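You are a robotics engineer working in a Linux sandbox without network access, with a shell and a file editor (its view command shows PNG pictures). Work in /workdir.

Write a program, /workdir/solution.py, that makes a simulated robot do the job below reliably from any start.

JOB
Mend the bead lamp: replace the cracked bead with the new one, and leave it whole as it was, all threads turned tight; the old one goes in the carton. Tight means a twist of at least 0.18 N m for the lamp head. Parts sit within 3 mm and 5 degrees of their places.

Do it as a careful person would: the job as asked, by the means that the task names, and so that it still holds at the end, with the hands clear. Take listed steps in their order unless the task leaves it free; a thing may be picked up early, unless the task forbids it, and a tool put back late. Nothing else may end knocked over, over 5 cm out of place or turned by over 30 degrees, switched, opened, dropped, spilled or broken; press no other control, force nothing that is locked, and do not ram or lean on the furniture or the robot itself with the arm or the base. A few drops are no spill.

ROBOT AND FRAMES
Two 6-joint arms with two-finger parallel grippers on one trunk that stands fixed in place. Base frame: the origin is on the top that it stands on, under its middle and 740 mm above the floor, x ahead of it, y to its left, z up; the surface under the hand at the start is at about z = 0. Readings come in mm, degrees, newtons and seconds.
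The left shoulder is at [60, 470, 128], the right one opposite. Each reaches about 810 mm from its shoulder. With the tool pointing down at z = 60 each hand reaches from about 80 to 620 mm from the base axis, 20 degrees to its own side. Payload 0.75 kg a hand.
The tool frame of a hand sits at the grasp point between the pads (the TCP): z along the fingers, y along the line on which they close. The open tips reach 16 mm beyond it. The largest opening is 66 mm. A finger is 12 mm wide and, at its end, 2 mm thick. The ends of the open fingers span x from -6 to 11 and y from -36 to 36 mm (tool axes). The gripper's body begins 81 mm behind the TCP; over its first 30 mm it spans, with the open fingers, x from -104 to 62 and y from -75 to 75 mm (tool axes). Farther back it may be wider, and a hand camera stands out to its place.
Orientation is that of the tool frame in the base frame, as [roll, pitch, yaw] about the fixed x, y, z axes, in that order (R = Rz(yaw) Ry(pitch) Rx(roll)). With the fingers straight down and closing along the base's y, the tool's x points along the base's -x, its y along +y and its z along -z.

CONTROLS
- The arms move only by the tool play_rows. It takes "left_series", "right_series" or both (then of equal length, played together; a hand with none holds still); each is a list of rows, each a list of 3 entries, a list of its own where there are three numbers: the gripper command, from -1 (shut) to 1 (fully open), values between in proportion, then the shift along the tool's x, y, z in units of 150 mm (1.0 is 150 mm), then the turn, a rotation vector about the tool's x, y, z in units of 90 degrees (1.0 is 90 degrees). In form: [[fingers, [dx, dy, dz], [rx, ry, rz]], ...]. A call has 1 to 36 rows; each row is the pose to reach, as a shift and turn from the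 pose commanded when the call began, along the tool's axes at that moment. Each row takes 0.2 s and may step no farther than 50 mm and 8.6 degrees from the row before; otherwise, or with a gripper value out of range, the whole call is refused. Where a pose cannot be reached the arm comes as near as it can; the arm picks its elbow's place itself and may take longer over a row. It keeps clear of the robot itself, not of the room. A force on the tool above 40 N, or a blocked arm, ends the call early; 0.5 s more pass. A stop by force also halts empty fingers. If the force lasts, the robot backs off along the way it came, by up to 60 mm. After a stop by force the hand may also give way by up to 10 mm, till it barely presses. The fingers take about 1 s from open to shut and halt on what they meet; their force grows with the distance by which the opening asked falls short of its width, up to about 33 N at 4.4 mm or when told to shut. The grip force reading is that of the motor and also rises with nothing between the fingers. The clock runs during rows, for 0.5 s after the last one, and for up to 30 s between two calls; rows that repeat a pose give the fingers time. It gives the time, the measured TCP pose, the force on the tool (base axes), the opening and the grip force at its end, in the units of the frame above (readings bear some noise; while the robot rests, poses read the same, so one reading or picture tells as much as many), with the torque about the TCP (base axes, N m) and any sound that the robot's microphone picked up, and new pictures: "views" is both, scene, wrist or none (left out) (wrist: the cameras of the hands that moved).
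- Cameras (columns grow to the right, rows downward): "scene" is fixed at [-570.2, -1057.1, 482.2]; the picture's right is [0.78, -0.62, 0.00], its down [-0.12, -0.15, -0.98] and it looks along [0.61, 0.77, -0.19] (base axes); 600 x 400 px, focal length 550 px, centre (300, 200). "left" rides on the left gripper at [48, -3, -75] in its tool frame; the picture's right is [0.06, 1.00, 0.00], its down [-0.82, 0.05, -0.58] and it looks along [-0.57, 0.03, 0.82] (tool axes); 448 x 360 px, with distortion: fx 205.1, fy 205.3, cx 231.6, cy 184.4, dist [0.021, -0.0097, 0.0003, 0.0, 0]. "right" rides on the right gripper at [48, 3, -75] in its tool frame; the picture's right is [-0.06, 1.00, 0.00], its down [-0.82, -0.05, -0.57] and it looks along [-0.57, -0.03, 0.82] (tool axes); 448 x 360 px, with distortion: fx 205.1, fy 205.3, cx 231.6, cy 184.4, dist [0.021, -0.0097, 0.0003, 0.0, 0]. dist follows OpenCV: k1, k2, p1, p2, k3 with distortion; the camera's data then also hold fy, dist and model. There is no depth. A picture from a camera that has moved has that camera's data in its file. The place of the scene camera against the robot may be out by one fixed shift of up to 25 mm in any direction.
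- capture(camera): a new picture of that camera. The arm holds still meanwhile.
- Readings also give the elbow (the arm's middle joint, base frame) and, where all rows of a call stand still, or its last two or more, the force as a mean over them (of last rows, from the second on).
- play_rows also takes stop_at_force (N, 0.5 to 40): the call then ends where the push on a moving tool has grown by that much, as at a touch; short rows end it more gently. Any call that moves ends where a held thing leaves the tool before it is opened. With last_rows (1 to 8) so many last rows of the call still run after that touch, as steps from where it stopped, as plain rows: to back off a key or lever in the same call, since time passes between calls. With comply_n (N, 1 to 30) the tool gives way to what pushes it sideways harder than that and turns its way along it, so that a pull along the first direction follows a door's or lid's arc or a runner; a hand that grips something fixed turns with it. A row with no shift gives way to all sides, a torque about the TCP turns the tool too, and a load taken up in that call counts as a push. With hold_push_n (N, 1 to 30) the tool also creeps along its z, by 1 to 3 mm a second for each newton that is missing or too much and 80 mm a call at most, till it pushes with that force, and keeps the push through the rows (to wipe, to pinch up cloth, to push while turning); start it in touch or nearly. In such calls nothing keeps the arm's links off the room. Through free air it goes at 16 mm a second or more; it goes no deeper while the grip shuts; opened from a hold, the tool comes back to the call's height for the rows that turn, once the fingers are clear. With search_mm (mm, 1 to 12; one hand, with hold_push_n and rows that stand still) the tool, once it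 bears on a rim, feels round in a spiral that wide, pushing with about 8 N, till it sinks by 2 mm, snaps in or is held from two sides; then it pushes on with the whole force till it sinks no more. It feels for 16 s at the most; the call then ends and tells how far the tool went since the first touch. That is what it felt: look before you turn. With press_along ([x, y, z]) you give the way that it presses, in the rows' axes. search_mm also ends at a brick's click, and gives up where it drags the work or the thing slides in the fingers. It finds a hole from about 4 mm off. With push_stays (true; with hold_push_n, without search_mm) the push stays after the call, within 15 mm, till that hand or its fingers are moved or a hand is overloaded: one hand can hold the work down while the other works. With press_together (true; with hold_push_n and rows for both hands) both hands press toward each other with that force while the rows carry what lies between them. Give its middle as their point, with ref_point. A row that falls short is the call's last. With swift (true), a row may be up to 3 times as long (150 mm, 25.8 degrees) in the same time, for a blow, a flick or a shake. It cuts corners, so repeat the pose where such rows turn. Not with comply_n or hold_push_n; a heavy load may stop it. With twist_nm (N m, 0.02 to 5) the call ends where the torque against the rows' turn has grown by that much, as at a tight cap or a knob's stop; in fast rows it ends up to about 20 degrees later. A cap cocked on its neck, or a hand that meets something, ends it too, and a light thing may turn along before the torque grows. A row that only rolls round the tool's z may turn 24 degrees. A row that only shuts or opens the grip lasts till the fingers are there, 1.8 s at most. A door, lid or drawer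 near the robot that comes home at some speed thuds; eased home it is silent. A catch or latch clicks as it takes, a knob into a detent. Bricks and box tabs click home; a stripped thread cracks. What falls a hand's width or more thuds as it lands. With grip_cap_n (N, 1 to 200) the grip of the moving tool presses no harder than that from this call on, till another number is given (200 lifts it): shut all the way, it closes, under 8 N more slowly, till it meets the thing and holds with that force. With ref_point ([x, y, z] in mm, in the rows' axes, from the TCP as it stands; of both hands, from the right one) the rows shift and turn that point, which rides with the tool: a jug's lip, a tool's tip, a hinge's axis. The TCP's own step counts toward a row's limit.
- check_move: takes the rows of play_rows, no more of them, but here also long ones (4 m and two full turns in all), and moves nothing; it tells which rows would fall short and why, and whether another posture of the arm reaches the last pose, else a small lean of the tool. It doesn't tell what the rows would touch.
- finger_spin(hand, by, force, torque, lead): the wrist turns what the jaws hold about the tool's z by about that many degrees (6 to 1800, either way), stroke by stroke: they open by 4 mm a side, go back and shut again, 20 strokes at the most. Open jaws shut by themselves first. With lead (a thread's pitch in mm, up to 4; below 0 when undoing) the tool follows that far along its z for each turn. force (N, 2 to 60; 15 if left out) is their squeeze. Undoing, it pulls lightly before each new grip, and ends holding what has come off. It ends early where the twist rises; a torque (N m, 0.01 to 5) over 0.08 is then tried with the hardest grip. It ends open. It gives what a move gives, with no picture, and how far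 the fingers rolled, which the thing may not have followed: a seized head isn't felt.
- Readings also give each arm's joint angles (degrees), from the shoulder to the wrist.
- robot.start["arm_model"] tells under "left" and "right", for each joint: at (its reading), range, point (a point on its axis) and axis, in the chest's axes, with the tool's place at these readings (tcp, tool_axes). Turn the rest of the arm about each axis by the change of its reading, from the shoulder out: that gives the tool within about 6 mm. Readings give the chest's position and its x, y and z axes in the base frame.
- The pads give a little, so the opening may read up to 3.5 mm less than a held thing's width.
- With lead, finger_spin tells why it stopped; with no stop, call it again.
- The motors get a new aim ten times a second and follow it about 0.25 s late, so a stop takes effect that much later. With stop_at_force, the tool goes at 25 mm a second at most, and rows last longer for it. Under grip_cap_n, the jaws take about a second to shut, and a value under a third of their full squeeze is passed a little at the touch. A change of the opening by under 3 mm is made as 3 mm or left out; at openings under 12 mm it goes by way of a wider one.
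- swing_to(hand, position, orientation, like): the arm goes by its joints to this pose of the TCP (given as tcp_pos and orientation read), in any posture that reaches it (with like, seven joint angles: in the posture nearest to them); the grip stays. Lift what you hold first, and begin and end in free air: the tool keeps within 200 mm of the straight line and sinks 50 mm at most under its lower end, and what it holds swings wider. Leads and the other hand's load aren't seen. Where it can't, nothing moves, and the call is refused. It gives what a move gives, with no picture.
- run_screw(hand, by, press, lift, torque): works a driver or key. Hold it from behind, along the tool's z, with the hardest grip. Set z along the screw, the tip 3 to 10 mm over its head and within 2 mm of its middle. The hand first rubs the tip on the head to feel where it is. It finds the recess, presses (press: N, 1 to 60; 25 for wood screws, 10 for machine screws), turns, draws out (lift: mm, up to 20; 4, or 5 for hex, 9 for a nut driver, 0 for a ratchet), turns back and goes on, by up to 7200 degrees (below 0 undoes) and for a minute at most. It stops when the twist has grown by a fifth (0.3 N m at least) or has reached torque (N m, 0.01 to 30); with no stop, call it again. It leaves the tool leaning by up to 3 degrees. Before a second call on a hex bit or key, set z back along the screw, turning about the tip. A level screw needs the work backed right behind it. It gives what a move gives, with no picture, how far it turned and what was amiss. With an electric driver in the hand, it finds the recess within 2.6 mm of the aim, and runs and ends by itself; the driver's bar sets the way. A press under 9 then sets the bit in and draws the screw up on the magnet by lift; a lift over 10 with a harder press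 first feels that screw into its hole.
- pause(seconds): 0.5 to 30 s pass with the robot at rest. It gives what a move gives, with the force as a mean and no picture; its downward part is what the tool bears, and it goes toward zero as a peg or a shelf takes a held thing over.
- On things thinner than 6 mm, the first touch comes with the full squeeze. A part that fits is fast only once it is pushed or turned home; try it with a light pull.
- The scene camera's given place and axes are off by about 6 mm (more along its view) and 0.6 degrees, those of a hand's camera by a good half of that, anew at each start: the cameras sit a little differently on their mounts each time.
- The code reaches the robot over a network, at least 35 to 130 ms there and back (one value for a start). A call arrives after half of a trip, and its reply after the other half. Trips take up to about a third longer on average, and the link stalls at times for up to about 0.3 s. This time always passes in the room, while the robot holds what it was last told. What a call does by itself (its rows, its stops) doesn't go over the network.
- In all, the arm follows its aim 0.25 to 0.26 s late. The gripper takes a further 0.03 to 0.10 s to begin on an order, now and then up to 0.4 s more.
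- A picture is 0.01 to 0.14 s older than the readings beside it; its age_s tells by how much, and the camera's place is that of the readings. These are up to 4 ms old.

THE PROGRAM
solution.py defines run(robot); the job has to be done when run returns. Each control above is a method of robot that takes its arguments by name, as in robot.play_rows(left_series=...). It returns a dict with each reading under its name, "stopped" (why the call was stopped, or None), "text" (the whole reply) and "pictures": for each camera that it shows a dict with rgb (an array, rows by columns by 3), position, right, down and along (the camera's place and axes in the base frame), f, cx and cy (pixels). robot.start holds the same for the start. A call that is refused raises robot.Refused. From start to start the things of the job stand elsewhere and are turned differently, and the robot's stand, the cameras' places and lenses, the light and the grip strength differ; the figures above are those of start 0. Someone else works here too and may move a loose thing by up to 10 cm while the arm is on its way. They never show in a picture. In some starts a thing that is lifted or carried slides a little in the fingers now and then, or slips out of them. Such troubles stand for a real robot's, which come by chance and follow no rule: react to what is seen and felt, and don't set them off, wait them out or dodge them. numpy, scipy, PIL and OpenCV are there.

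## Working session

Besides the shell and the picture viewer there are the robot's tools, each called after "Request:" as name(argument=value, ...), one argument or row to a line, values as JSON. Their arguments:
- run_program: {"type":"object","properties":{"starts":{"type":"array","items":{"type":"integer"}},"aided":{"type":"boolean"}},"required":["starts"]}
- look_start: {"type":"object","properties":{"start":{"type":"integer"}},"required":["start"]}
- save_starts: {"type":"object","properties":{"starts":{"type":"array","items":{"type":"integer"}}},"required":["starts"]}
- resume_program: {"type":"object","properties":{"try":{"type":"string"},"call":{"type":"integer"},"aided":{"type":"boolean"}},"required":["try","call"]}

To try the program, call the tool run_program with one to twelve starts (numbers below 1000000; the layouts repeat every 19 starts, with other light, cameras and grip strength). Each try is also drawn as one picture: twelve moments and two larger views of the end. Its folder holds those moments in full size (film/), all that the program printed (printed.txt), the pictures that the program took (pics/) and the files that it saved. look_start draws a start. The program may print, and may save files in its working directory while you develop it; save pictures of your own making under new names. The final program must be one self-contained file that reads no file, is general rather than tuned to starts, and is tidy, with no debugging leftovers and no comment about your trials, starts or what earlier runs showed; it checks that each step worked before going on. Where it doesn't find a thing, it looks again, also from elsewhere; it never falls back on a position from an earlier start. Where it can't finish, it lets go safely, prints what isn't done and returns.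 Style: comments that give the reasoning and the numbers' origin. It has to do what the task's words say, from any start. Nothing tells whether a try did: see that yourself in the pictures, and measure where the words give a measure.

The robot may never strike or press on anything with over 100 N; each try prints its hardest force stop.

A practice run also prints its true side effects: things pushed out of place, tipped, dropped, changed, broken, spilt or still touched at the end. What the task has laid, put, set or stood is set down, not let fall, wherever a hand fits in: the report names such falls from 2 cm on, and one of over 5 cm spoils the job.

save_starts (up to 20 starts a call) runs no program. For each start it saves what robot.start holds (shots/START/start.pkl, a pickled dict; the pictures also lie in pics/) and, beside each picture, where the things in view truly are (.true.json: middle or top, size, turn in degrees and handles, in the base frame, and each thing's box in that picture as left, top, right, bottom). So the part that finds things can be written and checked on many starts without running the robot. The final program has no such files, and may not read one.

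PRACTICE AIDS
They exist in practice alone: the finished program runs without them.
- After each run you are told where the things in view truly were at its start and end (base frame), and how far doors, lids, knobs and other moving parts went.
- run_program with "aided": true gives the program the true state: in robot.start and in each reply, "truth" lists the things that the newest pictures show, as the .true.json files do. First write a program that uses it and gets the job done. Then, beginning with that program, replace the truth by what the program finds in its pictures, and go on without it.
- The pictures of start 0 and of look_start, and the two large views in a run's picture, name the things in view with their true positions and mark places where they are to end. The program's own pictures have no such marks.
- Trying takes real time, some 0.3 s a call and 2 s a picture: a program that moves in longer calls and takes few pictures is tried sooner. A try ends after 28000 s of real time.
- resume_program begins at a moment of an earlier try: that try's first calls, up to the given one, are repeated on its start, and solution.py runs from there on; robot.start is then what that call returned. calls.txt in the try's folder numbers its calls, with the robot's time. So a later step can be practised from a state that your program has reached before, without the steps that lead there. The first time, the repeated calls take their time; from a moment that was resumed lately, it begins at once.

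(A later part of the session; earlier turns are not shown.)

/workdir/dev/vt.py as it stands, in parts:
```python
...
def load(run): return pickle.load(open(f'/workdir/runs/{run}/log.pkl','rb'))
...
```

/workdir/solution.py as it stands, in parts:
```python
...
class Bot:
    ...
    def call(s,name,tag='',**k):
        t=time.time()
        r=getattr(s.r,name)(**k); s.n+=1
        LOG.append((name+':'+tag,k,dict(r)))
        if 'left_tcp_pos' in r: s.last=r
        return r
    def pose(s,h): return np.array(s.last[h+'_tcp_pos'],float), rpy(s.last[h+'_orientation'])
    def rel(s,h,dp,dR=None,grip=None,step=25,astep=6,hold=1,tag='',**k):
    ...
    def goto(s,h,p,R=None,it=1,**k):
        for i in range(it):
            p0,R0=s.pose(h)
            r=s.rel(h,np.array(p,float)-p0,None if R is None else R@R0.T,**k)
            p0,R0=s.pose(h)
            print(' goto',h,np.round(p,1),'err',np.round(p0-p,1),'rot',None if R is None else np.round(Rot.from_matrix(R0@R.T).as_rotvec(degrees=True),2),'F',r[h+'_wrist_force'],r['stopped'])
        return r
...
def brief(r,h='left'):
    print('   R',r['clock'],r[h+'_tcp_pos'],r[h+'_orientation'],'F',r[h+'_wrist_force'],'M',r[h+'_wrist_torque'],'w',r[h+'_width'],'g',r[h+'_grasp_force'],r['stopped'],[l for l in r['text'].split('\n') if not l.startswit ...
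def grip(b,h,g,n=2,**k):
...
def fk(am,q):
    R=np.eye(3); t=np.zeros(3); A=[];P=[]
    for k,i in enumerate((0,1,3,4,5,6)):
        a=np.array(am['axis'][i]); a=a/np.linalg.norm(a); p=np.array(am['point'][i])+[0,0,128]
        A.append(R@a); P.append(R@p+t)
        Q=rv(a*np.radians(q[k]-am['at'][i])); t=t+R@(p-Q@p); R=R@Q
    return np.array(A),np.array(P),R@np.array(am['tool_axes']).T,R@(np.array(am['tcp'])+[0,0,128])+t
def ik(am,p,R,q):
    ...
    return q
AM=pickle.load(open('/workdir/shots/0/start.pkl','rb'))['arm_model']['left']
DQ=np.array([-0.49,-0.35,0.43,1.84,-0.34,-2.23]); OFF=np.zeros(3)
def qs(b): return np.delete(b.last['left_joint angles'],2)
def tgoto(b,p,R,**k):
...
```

```bash
cd /workdir; df -h . | tail -1; mkdir -p src; cat > src/10_geometry.py <<'E'
import cv2
import numpy as np
from scipy.spatial.transform import Rotation

# ---------------------------------------------------------------------------
# Geometry. Lengths are in mm, angles in radians, poses are 4 x 4 matrices.
# ---------------------------------------------------------------------------

DEG = np.pi / 180
UP = np.array([0.0, 0.0, 1.0])
norm = np.linalg.norm


def unit(vector):
    return vector / norm(vector)


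def rot(vector):
    """Rotation matrix of a rotation vector."""
    return cv2.Rodrigues(np.asarray(vector, float))[0]


def rotvec(matrix):
    return Rotation.from_matrix(matrix[..., :3, :3]).as_rotvec()


def pose(position=(0, 0, 0), rotation=np.eye(3)):
    result = np.eye(4)
    result[:3, :3], result[:3, 3] = rotation, position
    return result


def inverse(frame):
    return pose(-frame[:3, 3] @ frame[:3, :3], frame[:3, :3].T)


def apply(frame, points):
    return points @ frame[:3, :3].T + frame[:3, 3]


def raised(frame, height):
    return pose(height * UP) @ frame


def bearing(vector):
    return np.arctan2(vector[1], vector[0])


def towards(angle):
    return np.array([np.cos(angle), np.sin(angle), 0.0])


def wrapped(angle):
    return (angle + np.pi) % (2 * np.pi) - np.pi


def angle_between(a, b):
    return np.arctan2(norm(np.cross(a, b)), a @ b)


def swing(a, b):
    """The shortest rotation that takes direction a to direction b."""
    normal = np.cross(a, b)
    if norm(normal) < 1e-9:
        normal = np.cross(a, np.eye(3)[np.argmin(np.abs(a))])
    return rot(unit(normal) * angle_between(a, b))


def hand_axes(heading, lean=0.0):
    """Fingers down and the camera looking towards heading; lean tips the fingers that way."""
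    return rot(heading * UP) @ rot([0, -lean, 0]) @ np.diag([-1.0, 1.0, -1.0])


class Trouble(Exception):
    """A step did not work; the text says what was seen or felt."""

E
cat > src/20_arm.py <<'E'

# ---------------------------------------------------------------------------
# The arm
# ---------------------------------------------------------------------------

class Arm:
    """One arm, driven in true joint angles: the readings plus the calibrated offsets."""

    JOINTS = [0, 1, 3, 4, 5, 6]  # the third entry of the readings is not a joint
    # Friction makes each joint stop this far short of its command (commanded minus read
    # angle after a move), so every command leads by as much in the direction of travel.
    PLAY = DEG * np.array([0.2, 0.8, 0.45, 0.1, 0.25, 0.2])
    # Longest row: the limits of 50 mm and 8.6 degrees, less room for that lead.
    ROW_MM, ROW_TURN, MAX_ROWS = 34.0, 6.0 * DEG, 36
    OPENING = 66.0

    def __init__(self, robot, side):
        self.robot, self.side = robot, side
        model = robot.start["arm_model"][side]
        chest = pose(robot.start["chest position"], np.transpose(robot.start["chest axes"]))
        self.zero = DEG * np.array(model["at"])[self.JOINTS]
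        self.limits = DEG * np.array(model["range"])[self.JOINTS]
        self.pivots = apply(chest, np.array(model["point"])[self.JOINTS])
        self.axes = np.array([unit(chest[:3, :3] @ model["axis"][i]) for i in self.JOINTS])
        self.shoulder = self.pivots[1]
        self.tool = chest @ pose(model["tcp"], rot(rotvec(np.transpose(model["tool_axes"]))))
        self.twists = np.zeros((6, 4, 4))
        for twist, axis, pivot in zip(self.twists, self.axes, self.pivots):
            twist[:3, :3], twist[:3, 3] = np.cross(np.eye(3), axis), np.cross(pivot, axis)
        self.offsets = np.zeros(6)
        self.lead = np.zeros(6)
        self.fingers = 1.0
        self.take_readings(robot.start)

    def chain(self, q):
        """Tool pose, joint axes and joint pivots for joint angles of shape (..., 6)."""
        frame, axes, pivots = np.eye(4), [], []
        for k, twist in enumerate(self.twists):
            angle = (q[..., k] - self.zero[k])[..., None, None]
            frame = frame @ (np.eye(4) + np.sin(angle) * twist + (1 - np.cos(angle)) * (twist @ twist))
            axes.append(frame[..., :3, :3] @ self.axes[k])
            pivots.append(frame[..., :3, :3] @ self.pivots[k] + frame[..., :3, 3])
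        return frame @ self.tool, np.stack(axes, -2), np.stack(pivots, -2)

    def linearise(self, q, goal):
        """Jacobian and pose error; turns count at a lever of 200 mm, the hand's length."""
        tool, axes, pivots = self.chain(q)
        shifts = np.cross(axes, tool[..., None, :3, 3] - pivots)
        turn = rotvec(goal[..., :3, :3] @ np.swapaxes(tool[..., :3, :3], -1, -2))
        error = np.concatenate([goal[..., :3, 3] - tool[..., :3, 3], 200 * turn], -1)
        return np.concatenate([shifts, 200 * axes], -1), error

    def solve(self, goals, seed=None):
        """Joint angles for an array of tool poses, and which of them are within reach."""
        goals = np.array(goals)
        q = np.tile(DEG * np.array([0, 0, 90, 0, 80, 0]) if seed is None else seed, (len(goals), 1))
        if seed is None:
            out = (goals[:, :3, 3] - 200 * goals[:, :3, 2] - self.shoulder).T
            q[:, 0] = self.axes[0, 2] * bearing(out)
            across = np.swapaxes(self.chain(q)[0], 1, 2)[:, :3, :3] @ goals[:, :3, :3]
            q[:, 5] = (self.axes[5] @ self.tool[:3, 2]) * bearing(across[:, :, 1].T) - DEG * 90 * (
                self.axes[5] @ self.tool[:3, 2])
        for _ in range(40):
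            columns, error = self.linearise(q, goals)
            if np.abs(error).max() < 0.01:
                break
            normal = columns @ np.swapaxes(columns, 1, 2) + 25 * np.eye(6)
            step = np.linalg.solve(normal, columns @ error[..., None])[..., 0]
            q = q + step / np.maximum(1, np.abs(step).max(1, keepdims=True) / 0.3)
        if seed is None:
            q = wrapped(q)
        return q, (np.abs(error).max(1) < 0.1) & self.allowed(q)

    def allowed(self, q):
        """Inside the joint ranges, and away from the straight wrist and the straight elbow."""
        inside = np.all((q > self.limits[:, 0] + 3 * DEG) & (q < self.limits[:, 1] - 3 * DEG), -1)
        return inside & (q[..., 4] > 12 * DEG) & (q[..., 2] > 20 * DEG)

    def take_readings(self, reply):
        """The joint readings are rounded to 0.1 degree; the tool's reading refines them."""
        side = self.side
        turn = Rotation.from_euler("xyz", reply[side + "_orientation"], degrees=True)
        q = DEG * np.array(reply[side + "_joint angles"])[self.JOINTS]
        columns, error = self.linearise(q, pose(reply[side + "_tcp_pos"], turn.as_matrix()))
        self.read = q + np.linalg.solve(columns @ columns.T + 100 ** 2 * np.eye(6), columns @ error)
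        self.width = reply[side + "_width"]
        self.force = np.array(reply[side + "_wrist_force"])
        self.torque = np.array(reply[side + "_wrist_torque"])

    @property
    def q(self):
        return self.read + self.offsets

    @property
    def pose(self):
        return self.chain(self.q)[0]

    def play(self, rows, **options):
        """Play rows of (shift, turn) in the tool's axes; tells whether they ran to the end."""
        series = [[self.fingers, [float(x) / 150 for x in shift], [float(x) / (90 * DEG) for x in turn]]
                  for shift, turn in rows]
        reply = self.robot.play_rows(**{self.side + "_series": series}, **options)
        self.take_readings(reply)
        return not reply["stopped"]

    def still(self, rows=1, **options):
        return self.play([(np.zeros(3), np.zeros(3))] * rows, **options)

    def set_opening(self, width, **options):
        self.fingers = float(np.clip(2 * width / self.OPENING - 1, -1, 1))
        self.still(**options)

    def follow(self, path, **options):
        """Go through true joint angles, one row each; tells whether the end was reached."""
        for first in range(0, len(path), self.MAX_ROWS):
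            before = self.read
            at, command = before, before + self.lead
            origin = inverse(self.chain(command)[0])
            rows = []
            for q in path[first:first + self.MAX_ROWS] - self.offsets:
                moves = np.abs(q - at) > 0.04 * DEG
                command = np.where(moves, q + self.PLAY * np.sign(q - at), command)
                at = np.where(moves, q, at)
                row = origin @ self.chain(command)[0]
                rows.append((row[:3, 3], rotvec(row)))
            finished = self.play(rows, **options)
            if not finished:
                # A stop puts the command back to where the tool is.
                self.lead = np.zeros(6)
                return False
            # A joint that has moved trails by its play, whatever the load on it.
            moved = np.abs(self.read - before) > 0.15 * DEG
            self.lead = np.where(moved, command - at, np.clip(command - self.read, -self.PLAY, self.PLAY))
        return True

    def paced(self, way, pace=1.0):
        """Rows along a finely sampled way, eased at both ends so that nothing overshoots."""
        tools = self.chain(way)[0]
        shifts = norm(np.diff(tools[:, :3, 3], axis=0), axis=1) / self.ROW_MM
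        turns = norm(rotvec(tools[1:, :3, :3] @ np.swapaxes(tools[:-1, :3, :3], 1, 2)), axis=1) / self.ROW_TURN
        length = np.r_[0, np.cumsum(np.maximum(shifts, turns) / pace + 1e-9)]
        steps = [0.25]
        while sum(steps) < length[-1]:
            count = len(steps) + 1
            steps = [min(1.0, 0.4 * (k + 1), 0.25 * (count - k)) for k in range(count)]
        marks = np.cumsum(steps) * length[-1] / sum(steps)
        return np.stack([np.interp(marks, length, way[:, k]) for k in range(6)], 1)

    def line(self, goal, q=None):
        """Joint angles along the straight line from q to a tool pose; None if out of reach."""
        q = self.q if q is None else q
        start = self.chain(q)[0]
        shift, turn = goal[:3, 3] - start[:3, 3], rotvec(goal[:3, :3] @ start[:3, :3].T)
        count = 2 + int(max(norm(shift) / 12, norm(turn) / (6 * DEG)))
        way, reached = self.solve([pose(start[:3, 3] + s * shift, rot(s * turn) @ start[:3, :3])
                                   for s in np.linspace(0, 1, count)], q)
        return way if reached[-1] and np.abs(np.diff(way, axis=0)).max() < 20 * DEG else None

    def straight(self, goal, pace=1.0, **options):
        way = self.line(goal)
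        if way is None:
            raise Trouble("the hand cannot reach where it has to go")
        return self.follow(self.paced(way, pace), **options)

    def settle(self, goal, within=0.7):
        """Correct the last millimetres by the readings, in free air."""
        for _ in range(3):
            error = inverse(goal) @ self.pose
            if norm(error[:3, 3]) < within and norm(rotvec(error)) < within * 0.6 * DEG:
                break
            self.straight(goal)

E
cat > dev/harness.py <<'E'


# ---- development harness (not part of the final program) ----
import pickle as _pickle, time as _time, traceback as _tb
class _Logged:
    def __init__(s, robot):
        s._r = robot; s.start = robot.start; s.Refused = robot.Refused; s.log = [('start', {}, s._pack(robot.start))]; s.truth = robot.start.get('truth'); s.n = 0; s.clock = 0
    def _pack(s, r):
        r = dict(r)
        if r.get('pictures'):
            r['pictures'] = {c: dict(p, rgb=cv2.imencode('.png', p['rgb'])[1]) for c, p in r['pictures'].items()}
        return r
    def __getattr__(s, name):
        f = getattr(s._r, name)
        def call(**k):
            s.n += 1
            try: r = f(**k)
            except s.Refused as e:
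                s.log.append((name, k, {'refused': str(e)})); print('   REFUSED', name, e); raise
            s.log.append((name, k, s._pack(r))); s.truth = r.get('truth', s.truth); s.clock = r.get('clock', s.clock)
            if r.get('stopped'): print('   [%d] stop:' % s.n, r['stopped'][:150])
            extra = [l for l in r['text'].split('\n') if 'sound' in l.lower() or 'heard' in l.lower()]
            if extra: print('   [%d]' % s.n, extra)
            return r
        return call
    def thing(s, name):
        T = s.truth
        if T is None: return None
        T = T['things'] if isinstance(T, dict) else T
        for t in T:
            if t['name'] == name: return t
_inner = run
def run(robot):
    global ROBOT
    ROBOT = _Logged(robot); t0 = _time.time()
    try: _inner(ROBOT)
    except BaseException: _tb.print_exc(file=__import__('sys').stdout)
    finally:
        print('real %.0f s, cpu %.0f s, clock %.0f, calls %d, pictures %d' % (_time.time() - t0, _time.process_time(), ROBOT.clock, ROBOT.n, sum(n == 'capture' for n, k, r in ROBOT.log)))
        if not getattr(robot, 'offline', False): _pickle.dump(ROBOT.log, open('log.pkl', 'wb'))
E
cat > dev/c1.py <<'E'

def run(robot):
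    a = Arm(robot, 'left'); r = Arm(robot, 'right')
    S = a.shoulder*[1,1,0]
    def go(arm, T):
        q, ok = arm.solve([T])
        if not ok[0]: print('no ik', T[:3,3], np.round(q/DEG)); return False
        arm.follow(arm.paced(np.linspace(arm.q, q[0], 30)))
        e = inverse(T) @ arm.pose
        print(np.round(q[0]/DEG), 'err', np.round(arm.pose[:3,3]-T[:3,3],1), np.round(rotvec(e)/DEG,2))
        return True
    if r.pose[1,3] > -350: go(r, pose([300,-470,330], hand_axes(0)))
    for az in (85, 30, -25, -80):
        go(a, pose(S+190*towards(az*DEG)+350*UP, hand_axes(az*DEG, 15*DEG))); robot.capture(camera='left')
    t = robot.thing('lamp foot')
    L = np.array([*t['centre'][:2], 0]); h = bearing(L-S); u = towards(h)
    for off, z, roll, lean in ((0,310,0,0),(-40,330,110,0),(-40,330,-110,0),(-90,300,-70,15),(-90,300,70,15),(-60,310,0,20),(40,310,0,-12)):
        hd = h+roll*DEG
        if go(a, pose(L+off*towards(hd)+z*UP, hand_axes(hd, lean*DEG))): robot.capture(camera='left')
    a.set_opening(0); robot.capture(camera='left'); a.set_opening(33); robot.capture(camera='left'); a.set_opening(66)
E
cat src/10_geometry.py src/20_arm.py dev/c1.py dev/harness.py > solution.py
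cat > /tmp/t.py <<'E'
import pickle,time
exec(open('/workdir/src/10_geometry.py').read()+open('/workdir/src/20_arm.py').read())
class R: start=pickle.load(open('/workdir/shots/2/start.pkl','rb'))
for side in ('left','right'):
    a=Arm(R,side); print(a.read/DEG,a.pose.round(2))
    S=a.shoulder*[1,1,0]
    G=[pose(S+r*towards(az*DEG)+z*UP,hand_axes((az+ro)*DEG,l*DEG)) for r,az,z,ro,l in [(190,85,350,0,15),(190,-80,350,0,15),(300,-70,300,110,0),(300,-70,300,-160,0),(450,60,26,90,45),(450,60,26,-90,-45),(650,-70,35,0,30),(238,-80,90,0,0),(460,-80,290,0,0)]]
    t=time.time(); q,ok=a.solve(G); print(time.time()-t); print(np.c_[(q/DEG).round(),ok])
    print(a.paced(np.linspace(q[0],q[1],30)).shape, a.paced(a.line(raised(G[2],-100),q[2])).shape)
E
python3 /tmp/t.py
```

```text
/dev/vda        252G  1.5G   80G   2% /
[ 49.93067399   9.64252491  59.82460489   0.14695643 111.16611946
  49.84752437] [[-1.0000e+00  0.0000e+00 -1.0000e-02  3.0920e+02]
 [ 0.0000e+00  1.0000e+00  1.0000e-02  1.7304e+02]
 [ 1.0000e-02  1.0000e-02 -1.0000e+00  3.1914e+02]
 [ 0.0000e+00  0.0000e+00  0.0000e+00  1.0000e+00]]
0.0015850067138671875
[[ -85.  -36.   99.   -0.  102.   -0.    1.]
 [  80.  -36.   99.   -0.  102.   -0.    1.]
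 [  70.  -10.   87.    0.  103.  110.    1.]
 [  70.  -10.   87.   -0.  103. -160.    1.]
 [ -43.   36.   89.  -44.   77.  126.    1.]
 [ -43.   36.   89.  -44.   77.  -54.    1.]
 [  70.   47.   58.    0.   45.   -0.    1.]
 [  80.  -16.  135.    0.   62.   -0.    1.]
 [  80.   26.   41.    0.  113.   -0.    1.]]
(30, 6) (6, 6)
[6.04956570e+01 2.48722640e+01 3.66438797e+01 3.61312153e-03
 1.19167624e+02 6.03539959e+01] [[-1.0000e+00 -0.0000e+00 -1.0000e-02  2.7746e+02]
 [-0.0000e+00  1.0000e+00 -1.0000e-02 -8.5740e+01]
 [ 1.0000e-02 -1.0000e-02 -1.0000e+00  3.1846e+02]
 [ 0.0000e+00  0.0000e+00  0.0000e+00  1.0000e+00]]
0.0014841556549072266
[[  85.  -36.   99.    0.  102.   -0.    1.]
 [ -80.  -36.   99.    0.  102.   -0.    1.]
 [ -70.  -10.   87.   -0.  103. -110.    1.]
 [ -70.  -10.   87.    0.  103.  160.    1.]
 [  43.   36.   88.   44.   77. -126.    1.]
 [  43.   36.   89.   44.   77.   54.    1.]
 [ -70.   47.   58.    0.   45.   -0.    1.]
 [ -80.  -16.  134.   -0.   62.   -0.    1.]
 [ -80.   26.   41.   -0.  113.   -0.    1.]]
(30, 6) (6, 6)
```

Request:
run_program(
  starts=[0,1,2,6],
  aided=true,
)

```text
start 0: the program ran to its end; ended at 48 s after 28 calls; force stops 0; side effects: none; picture: runs/007_start0/film.png
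truly, at the start (base frame, mm): lamp foot middle [182.0, 175.0, 85.0], turned -80.0 degrees; yellow drum middle [182.0, 175.0, 45.0], turned -80.0 degrees; bead middle [217.0, 417.0, 31.0], turned 26.0 degrees; pink disc middle [182.0, 175.0, 115.0], turned -80.0 degrees; blue spindle middle [182.0, 175.0, 141.0], turned -80.0 degrees; dome shade middle [182.0, 175.0, 208.0], turned -80.0 degrees; cracked bead middle [182.0, 175.0, 83.0], turned -80.0 degrees; scrap tray top [256.0, -40.0, 4.0], turned -108.0 degrees; leaflet middle [472.0, 408.0, 133.0], turned -80.0 degrees; scarf middle [307.0, -371.0, 25.0], its own corners [[291.0, -389.0, 6.0], [272.0, -489.0, 36.0], [252.0, -434.0, 53.0], [410.0, -254.0, 1.0]], 25% lying open; small board middle [238.0, 436.0, 4.0], turned -85.0 degrees
truly, at the end (base frame, mm): lamp foot middle [182.0, 175.0, 85.0], turned -80.0 degrees; yellow drum middle [182.0, 175.0, 45.0], turned -80.0 degrees; bead middle [217.0, 417.0, 31.0], turned 26.0 degrees; pink disc middle [182.0, 175.0, 115.0], turned -80.0 degrees; blue spindle middle [182.0, 175.0, 141.0], turned -80.0 degrees; dome shade middle [182.0, 175.0, 208.0], turned -80.0 degrees; cracked bead middle [182.0, 175.0, 83.0], turned -80.0 degrees; scrap tray top [256.0, -40.0, 4.0], turned -108.0 degrees; scarf middle [307.0, -371.0, 25.0], its own corners [[291.0, -389.0, 6.0], [272.0, -489.0, 36.0], [252.0, -434.0, 53.0], [410.0, -254.0, 1.0]], 25% lying open; carton middle [256.0, -40.0, 14.0], turned -108.0 degrees; small board middle [238.0, 436.0, 4.0], turned -85.0 degrees; leaflet middle [472.0, 408.0, 133.0], turned -80.0 degrees
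[-85. -36.  99.   0. 102.  -0.] err [-2.9  1.  -3.7] [ 0.65  0.8  -0.11]
[-30. -36.  99.   0. 102.  -0.] err [1.3 0.4 1.7] [-0.46 -0.51 -0.12]
[ 25. -36.  99.   0. 102.  -0.] err [-1.3 -0.1 -2. ] [0.15 0.61 0.2 ]
[ 80. -36.  99.   0. 102.  -0.] err [1.3 0.2 1.6] [-0.47 -0.4  -0.21]
[ 68.  -6.  81.   0. 105.  -0.] err [-0.8 -2.5 -4.3] [-0.2   0.82  0.39]
[ 74.  -1.  72.   0. 110. 116.] err [-0.3 -0.2 -0.4] [-0.32 -0.01  0.08]
[  61.   -1.   72.   -0.  110. -116.] err [0.3 0.7 2.5] [-0.1  -0.1   0.28]
[ 41. -10.  88.  15. 103. -93.] err [-0.1  0.3 -1.2] [-0.05 -0.31 -0.23]
[ 94. -10.  88. -15. 103.  93.] err [-2.4  0.   1.3] [ 0.   -0.78  0.47]
[ 67. -30. 105.   0.  86.  -0.] err [ 0.6  1.9 -0.8] [ 0.15 -0.09 -0.32]
[ 68.  11.  61.   0. 120.  -0.] err [ 0.1 -1.5 -1.5] [ 0.21  0.23 -0.11]
real 55 s, cpu 1 s, clock 48, calls 28, pictures 13

start 1: the program ran to its end; ended at 49 s after 28 calls; force stops 0; side effects: none; picture: runs/007_start1/film.png
truly, at the start (base frame, mm): lamp foot middle [96.0, 235.0, 85.0], turned -116.0 degrees; yellow drum middle [96.0, 235.0, 45.0], turned -116.0 degrees; bead middle [290.0, 482.0, 31.0], turned -128.0 degrees; pink disc middle [96.0, 235.0, 115.0], turned -116.0 degrees; blue spindle middle [96.0, 235.0, 141.0], turned -116.0 degrees; dome shade middle [96.0, 235.0, 208.0], turned -116.0 degrees; cracked bead middle [96.0, 235.0, 83.0], turned -116.0 degrees; scarf middle [307.0, -371.0, 25.0], its own corners [[291.0, -389.0, 6.0], [272.0, -489.0, 36.0], [252.0, -434.0, 53.0], [410.0, -254.0, 1.0]], 25% lying open; leaflet middle [495.0, 423.0, 133.0], turned -81.0 degrees; small board middle [266.0, 433.0, 4.0], turned -94.0 degrees
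truly, at the end (base frame, mm): lamp foot middle [96.0, 235.0, 85.0], turned -116.0 degrees; yellow drum middle [96.0, 235.0, 45.0], turned -116.0 degrees; bead middle [290.0, 482.0, 31.0], turned -128.0 degrees; pink disc middle [96.0, 235.0, 115.0], turned -116.0 degrees; blue spindle middle [96.0, 235.0, 141.0], turned -116.0 degrees; dome shade middle [96.0, 235.0, 208.0], turned -116.0 degrees; cracked bead middle [96.0, 235.0, 83.0], turned -116.0 degrees; scrap tray top [239.0, -57.0, 4.0], turned -74.0 degrees; scarf middle [307.0, -371.0, 25.0], its own corners [[291.0, -389.0, 6.0], [272.0, -489.0, 36.0], [252.0, -434.0, 53.0], [410.0, -254.0, 1.0]], 25% lying open; carton middle [239.0, -57.0, 14.0], turned -74.0 degrees; small board middle [266.0, 433.0, 4.0], turned -94.0 degrees
[-85. -36.  99.  -0. 102.  -0.] err [-1.2 -0.4 -4. ] [ 0.59  0.71 -0.  ]
[-30. -36.  99.  -0. 102.  -0.] err [-0.7  2.8  0.7] [-0.36 -0.22 -0.58]
[ 25. -36.  99.  -0. 102.  -0.] err [-1.7  0.  -2.5] [-0.07  0.8   0.1 ]
[ 80. -36.  99.  -0. 102.  -0.] err [ 0.7 -0.5  1.6] [-0.4  -0.31  1.06]
[ 81. -21.  95.  -0. 106.  -0.] err [-0.7  0.6 -4.1] [ 0.02  1.18 -0.39]
[ 90. -17.  88.   0. 109. 118.] err [ 0.5 -1.3 -1.3] [ 0.1  -0.19  0.1 ]
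[  73.  -17.   88.   -0.  109. -119.] err [ 1.2 -1.7 -2.6] [ 0.31 -0.11  0.18]
[  46.  -23.  100.   15.  106. -101.] err [ 0.6 -0.8  0.9] [-0.34 -0.31 -0.1 ]
[116. -23. 100. -15. 106. 101.] err [-1.5  5.3 -0.2] [-0.26 -0.51  0.56]
[ 81. -45. 112.  -0.  92.  -0.] err [-2.  -2.6 -0.6] [ 0.29 -0.48 -0.59]
[ 81.  -6.  82.  -0. 116.  -0.] err [ 2.4 -0.1 -2.8] [ 0.    0.89 -0.01]
real 56 s, cpu 1 s, clock 49, calls 28, pictures 13

start 2: the program ran to its end; ended at 40 s after 22 calls; force stops 0; side effects: none; picture: runs/007_start2/film.png
truly, at the start (base frame, mm): lamp foot middle [185.0, 27.0, 85.0], turned -88.0 degrees; yellow drum middle [185.0, 27.0, 45.0], turned -88.0 degrees; bead middle [277.0, 238.0, 26.0], turned -126.0 degrees; pink disc middle [185.0, 27.0, 115.0], turned -88.0 degrees; blue spindle middle [185.0, 27.0, 141.0], turned -88.0 degrees; dome shade middle [185.0, 27.0, 208.0], turned -88.0 degrees; cracked bead middle [185.0, 27.0, 83.0], turned -88.0 degrees; scrap tray top [191.0, -163.0, 4.0], turned -60.0 degrees; leaflet middle [405.0, 306.0, 133.0], turned -92.0 degrees; carton middle [191.0, -163.0, 14.0], turned -60.0 degrees; small board middle [208.0, 321.0, 4.0], turned -101.0 degrees
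truly, at the end (base frame, mm): lamp foot middle [185.0, 27.0, 85.0], turned -88.0 degrees; yellow drum middle [185.0, 27.0, 45.0], turned -88.0 degrees; bead middle [277.0, 238.0, 26.0], turned -126.0 degrees; pink disc middle [185.0, 27.0, 115.0], turned -88.0 degrees; blue spindle middle [185.0, 27.0, 141.0], turned -88.0 degrees; dome shade middle [185.0, 27.0, 208.0], turned -88.0 degrees; cracked bead middle [185.0, 27.0, 83.0], turned -88.0 degrees; scrap tray top [191.0, -163.0, 4.0], turned -60.0 degrees; scarf middle [257.0, -521.0, 25.0], its own corners [[241.0, -539.0, 6.0], [222.0, -639.0, 36.0], [202.0, -584.0, 53.0], [360.0, -404.0, 1.0]], 25% lying open; small board middle [208.0, 321.0, 4.0], turned -101.0 degrees; leaflet middle [405.0, 306.0, 133.0], turned -92.0 degrees; carton middle [191.0, -163.0, 14.0], turned -60.0 degrees
[ -0. -19.  90.  -0. 109.  -0.] err [-0.3 -2.7 -0.7] [-1.08  0.3   0.01]
[-85. -36.  99.  -0. 102.  -0.] err [-2.5  1.6 -4.5] [ 0.61  1.2  -0.09]
[-30. -36.  99.  -0. 102.  -0.] err [ 0.8  1.5 -0.6] [-0.27 -0.2  -0.29]
[ 25. -36.  99.  -0. 102.  -0.] err [-3.4 -0.9  1. ] [0.04 0.1  0.48]
[ 80. -36.  99.  -0. 102.  -0.] err [ 2.5 -4.4 -6. ] [0.03 1.27 0.1 ]
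[ 74.  30.  29.   0. 121.  -0.] err [1.4 0.7 3.2] [ 0.   -0.1  -0.51]
no ik [152.54491324   3.61908164 330.        ] [[ 79.  34.  21.   0. 125. 115.]]
no ik [224.89100349  24.04909494 330.        ] [[  70.   34.   21.   -0.  125. -115.]]
[ 56.  18.  53.  16. 108. -83.] err [ 2.9 -1.2 -4.7] [ 0.62 -0.01 -0.23]
[ 92.  18.  53. -16. 108.  83.] err [-4.2  0.4 -0.6] [ 0.06 -0.62  0.55]
[74. -4. 81. -0. 83. -0.] err [2.4 2.4 2.2] [ 0.19 -0.21 -0.59]
no ik [195.87058302 -11.49455059 310.        ] [[ 74.  39.  21.   0. 131.  -0.]]
real 48 s, cpu 1 s, clock 40, calls 22, pictures 10

start 6: the program ran to its end; ended at 47 s after 26 calls; force stops 0; side effects: none; picture: runs/007_start6/film.png
truly, at the start (base frame, mm): lamp foot middle [218.0, 124.0, 85.0], turned -9.0 degrees; yellow drum middle [218.0, 124.0, 45.0], turned -9.0 degrees; bead middle [222.0, 487.0, 26.0], turned -148.0 degrees; pink disc middle [218.0, 124.0, 115.0], turned -9.0 degrees; blue spindle middle [218.0, 124.0, 141.0], turned -9.0 degrees; dome shade middle [218.0, 124.0, 208.0], turned -9.0 degrees; cracked bead middle [218.0, 124.0, 83.0], turned -9.0 degrees; scrap tray top [249.0, -131.0, 4.0], turned -80.0 degrees; scarf middle [307.0, -471.0, 25.0], its own corners [[291.0, -489.0, 6.0], [272.0, -589.0, 36.0], [252.0, -534.0, 53.0], [410.0, -354.0, 1.0]], 25% lying open; leaflet middle [467.0, 344.0, 133.0], turned -100.0 degrees; small board middle [250.0, 310.0, 4.0], turned -85.0 degrees
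truly, at the end (base frame, mm): lamp foot middle [218.0, 124.0, 85.0], turned -9.0 degrees; yellow drum middle [218.0, 124.0, 45.0], turned -9.0 degrees; bead middle [222.0, 487.0, 26.0], turned -148.0 degrees; pink disc middle [218.0, 124.0, 115.0], turned -9.0 degrees; blue spindle middle [218.0, 124.0, 141.0], turned -9.0 degrees; dome shade middle [218.0, 124.0, 208.0], turned -9.0 degrees; cracked bead middle [218.0, 124.0, 83.0], turned -9.0 degrees; scrap tray top [249.0, -131.0, 4.0], turned -80.0 degrees; scarf middle [307.0, -471.0, 25.0], its own corners [[291.0, -489.0, 6.0], [272.0, -589.0, 36.0], [252.0, -534.0, 53.0], [410.0, -354.0, 1.0]], 25% lying open; small board middle [250.0, 310.0, 4.0], turned -85.0 degrees; leaflet middle [467.0, 344.0, 133.0], turned -100.0 degrees; carton middle [249.0, -131.0, 14.0], turned -80.0 degrees
[-85. -36.  99.  -0. 102.  -0.] err [-1.7 -0.2 -3.4] [0.44 0.81 0.09]
[-30. -36.  99.  -0. 102.  -0.] err [0.6 1.5 1.8] [-0.38 -0.43 -0.29]
[ 25. -36.  99.  -0. 102.  -0.] err [-1.6 -0.3 -2. ] [0.13 0.49 0.49]
[ 80. -36.  99.  -0. 102.  -0.] err [ 3.1 -2.8 -1.3] [-0.56  0.41 -0.5 ]
[ 65.   7.  66.  -0. 108.  -0.] err [-1.8 -0.4 -2. ] [0.1  0.69 0.56]
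[ 71.  12.  54.   0. 114. 115.] err [ 0.  -1.6 -0.8] [ 0.12 -0.2  -0.06]
[  60.   12.   54.   -0.  114. -116.] err [ 2.  -0.8  2. ] [-0.68  0.49  0.04]
[ 44.   1.  76.  15. 103. -88.] err [-0.2  2.4 -0.8] [ 0.39 -0.39 -0.04]
[ 87.   1.  76. -15. 103.  88.] err [-2.7 -3.5  0.6] [ 0.34 -0.99  0.14]
[ 65. -19.  96.  -0.  83.  -0.] err [ 1.1  4.3 -0.5] [ 0.37  0.58 -0.63]
no ik [234.61945198  87.61602254 310.        ] [[ 65.  30.  31.   0. 131.  -0.]]
real 56 s, cpu 1 s, clock 47, calls 26, pictures 12
```

```bash
cd /workdir; cat > dev/lib.py <<'E'
import pickle,glob,sys,os,time
for _f in sorted(glob.glob('/workdir/src/[1-8]*.py')): exec(compile(open(_f).read(),_f,'exec'))
np.set_printoptions(precision=2,suppress=True,linewidth=200)
def load(run):
    L=pickle.load(open(f'/workdir/runs/{run}/log.pkl','rb'))
    for n,k,r in L:
        for p in (r.get('pictures') or {}).values():
            if p['rgb'].ndim<3: p['rgb']=cv2.imdecode(p['rgb'],1)
    return L
class Fake:
    def __init__(s,start): s.start=start
def things(r):
    T=r['truth']; T=T['things'] if isinstance(T,dict) else T
    return {t['name']:t for t in T}
def grid(ims,cols):
    h=max(i.shape[0] for i in ims); w=max(i.shape[1] for i in ims); rows=(len(ims)+cols-1)//cols
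    W=np.zeros((h*rows,w*cols,3),np.uint8)
    for k,i in enumerate(ims): W[(k//cols)*h:(k//cols)*h+i.shape[0],(k%cols)*w:(k%cols)*w+i.shape[1]]=i if i.ndim==3 else i[...,None]
    return W
E
cat > /tmp/a2.py <<'E'
exec(open('/workdir/dev/lib.py').read())
from scipy.optimize import least_squares
for run in ('007_start0','007_start1','007_start6'):
    L=load(run); a=Arm(Fake(L[0][2]),'left'); T0=a.pose; T=T0.copy(); rec=[]; qp=a.read
    for n,k,r in L[1:]:
        if 'left_series' in k:
            Tb=T
            row=k['left_series'][-1]; T=T@pose(np.array(row[1])*150,rot(np.array(row[2])*90*DEG))
            a.take_readings(r); rec.append((T,a.read,a.read-qp)); qp=a.read
    Ts=np.array([x[0] for x in rec]); Q=np.array([x[1] for x in rec]); D=np.array([x[2] for x in rec])
    def lag(x):
        X=T0@pose(x[:3],rot(x[3:6]*DEG))@inverse(T0)
        q=np.array([a.solve([X@t],q)[0][0] for t,q in zip(Ts,Q)])
        return (q-Q)/DEG
    f=lambda x:((lag(x)-np.sign(D)*a.PLAY/DEG)*(np.abs(D)>2*DEG)).ravel()
    s=least_squares(f,np.zeros(6),diff_step=None,x_scale=[1,1,1,.1,.1,.1],jac=lambda x:np.stack([(f(x+np.eye(6)[k]*.05)-f(x))/.05 for k in range(6)],1))
    X0=T0@pose(s.x[:3],rot(s.x[3:6]*DEG)); print(run,s.x,X0[:3,3],Rotation.from_matrix(X0[:3,:3]).as_euler('xyz',degrees=True),L[0][2]['left_tcp_pos'],L[0][2]['left_orientation'])
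    for d,l in zip(D,lag(s.x)): print((d/DEG).round(1),'   ',l)
E
python3 /tmp/a2.py
```

```text
Traceback (most recent call last):
  File "/tmp/a2.py", line 4, in <module>
    L=load(run); a=Arm(Fake(L[0][2]),'left'); T0=a.pose; T=T0.copy(); rec=[]; qp=a.read
  File "<string>", line 5, in load
FileNotFoundError: [Errno 2] No such file or directory: '/workdir/runs/007_start0/log.pkl'
```

```bash
cd /workdir; ls -la runs/007_start0 runs/006_start0; cat runs/007_start0/printed.txt | tail -5
```

```text
runs/006_start0:
total 2888
drwxr-xr-x  4 agent agent    4096 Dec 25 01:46 .
drwxr-xr-x 11 agent agent    4096 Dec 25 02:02 ..
-rw-r--r--  1 agent agent    2118 Jan  1  1970 calls.txt
drwxr-xr-x  2 agent agent    4096 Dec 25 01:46 film
-rw-r--r--  1 agent agent 1305103 Jan  1  1970 film.png
-rw-r--r--  1 agent agent 1613581 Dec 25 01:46 log.pkl
drwxr-xr-x  2 agent agent    4096 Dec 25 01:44 pics
-rw-r--r--  1 agent agent    6506 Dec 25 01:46 printed.txt
-rw-r--r--  1 agent agent    5322 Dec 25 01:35 solution.py

runs/007_start0:
total 1196
drwxr-xr-x  4 agent agent    4096 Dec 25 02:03 .
drwxr-xr-x 11 agent agent    4096 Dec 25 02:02 ..
-rw-r--r--  1 agent agent     521 Jan  1  1970 calls.txt
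drwxr-xr-x  2 agent agent    4096 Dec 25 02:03 film
-rw-r--r--  1 agent agent 1180332 Jan  1  1970 film.png
drwxr-xr-x  2 agent agent    4096 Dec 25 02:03 pics
-rw-r--r--  1 agent agent     849 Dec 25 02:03 printed.txt
-rw-r--r--  1 agent agent   13828 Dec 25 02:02 solution.py
[ 41. -10.  88.  15. 103. -93.] err [-0.1  0.3 -1.2] [-0.05 -0.31 -0.23]
[ 94. -10.  88. -15. 103.  93.] err [-2.4  0.   1.3] [ 0.   -0.78  0.47]
[ 67. -30. 105.   0.  86.  -0.] err [ 0.6  1.9 -0.8] [ 0.15 -0.09 -0.32]
[ 68.  11.  61.   0. 120.  -0.] err [ 0.1 -1.5 -1.5] [ 0.21  0.23 -0.11]
real 55 s, cpu 1 s, clock 48, calls 28, pictures 13
```

```bash
cd /workdir; sed -i "s/if not getattr(robot, 'offline', False): /if not globals().get('OFFLINE'): /" dev/harness.py
cat > dev/c1.py <<'E'

def run(robot):
    a = Arm(robot, 'left'); r = Arm(robot, 'right')
    S = a.shoulder*[1,1,0]
    def go(arm, T):
        q, ok = arm.solve([T])
        if not ok[0]: return False
        arm.follow(arm.paced(np.linspace(arm.q, q[0], 30)))
        return True
    if r.pose[1,3] > -350: go(r, pose([300,-470,330], hand_axes(0)))
    seen = {}
    def snap():
        robot.capture(camera='left')
        for n in ('lamp foot','bead','scrap tray'):
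            if robot.thing(n): seen[n] = robot.thing(n)
    for az in (85, 30, -25, -80):
        go(a, pose(S+190*towards(az*DEG)+350*UP, hand_axes(az*DEG, 15*DEG))); snap()
    L = np.array([*seen['lamp foot']['centre'][:2], 0]); h = bearing(L-S); u = towards(h)
    for off, z, roll, lean in ((-10,305,0,5),(-20,305,110,0),(-20,305,-110,0),(-90,300,-70,15),(-90,300,70,15),(-60,310,0,20),(40,310,0,-12)):
        hd = h+roll*DEG
        if go(a, pose(L+off*towards(hd)+z*UP, hand_axes(hd, lean*DEG))): snap()
    a.set_opening(0); snap(); a.set_opening(33); snap(); a.set_opening(66)
    if 'scrap tray' in seen:
        C = np.array([*seen['scrap tray']['top'][:2], 0]); h = bearing(C-S)
        if go(a, pose(S+(min(norm(C-S)-120, 470))*towards(h)+320*UP, hand_axes(h, 20*DEG))): snap()
    B = np.array([*seen['bead']['centre'][:2], 0]); h = bearing(B-S)
    if go(a, pose(S+190*towards(-50*DEG)+320*UP, hand_axes(-50*DEG))) and go(a, pose(B+320*UP, hand_axes(h))):
        snap(); a.straight(pose(B+190*UP-10*towards(h), hand_axes(h))); snap()
E
cat src/10_geometry.py src/20_arm.py dev/c1.py dev/harness.py > solution.py
```

```text
(no output)
```

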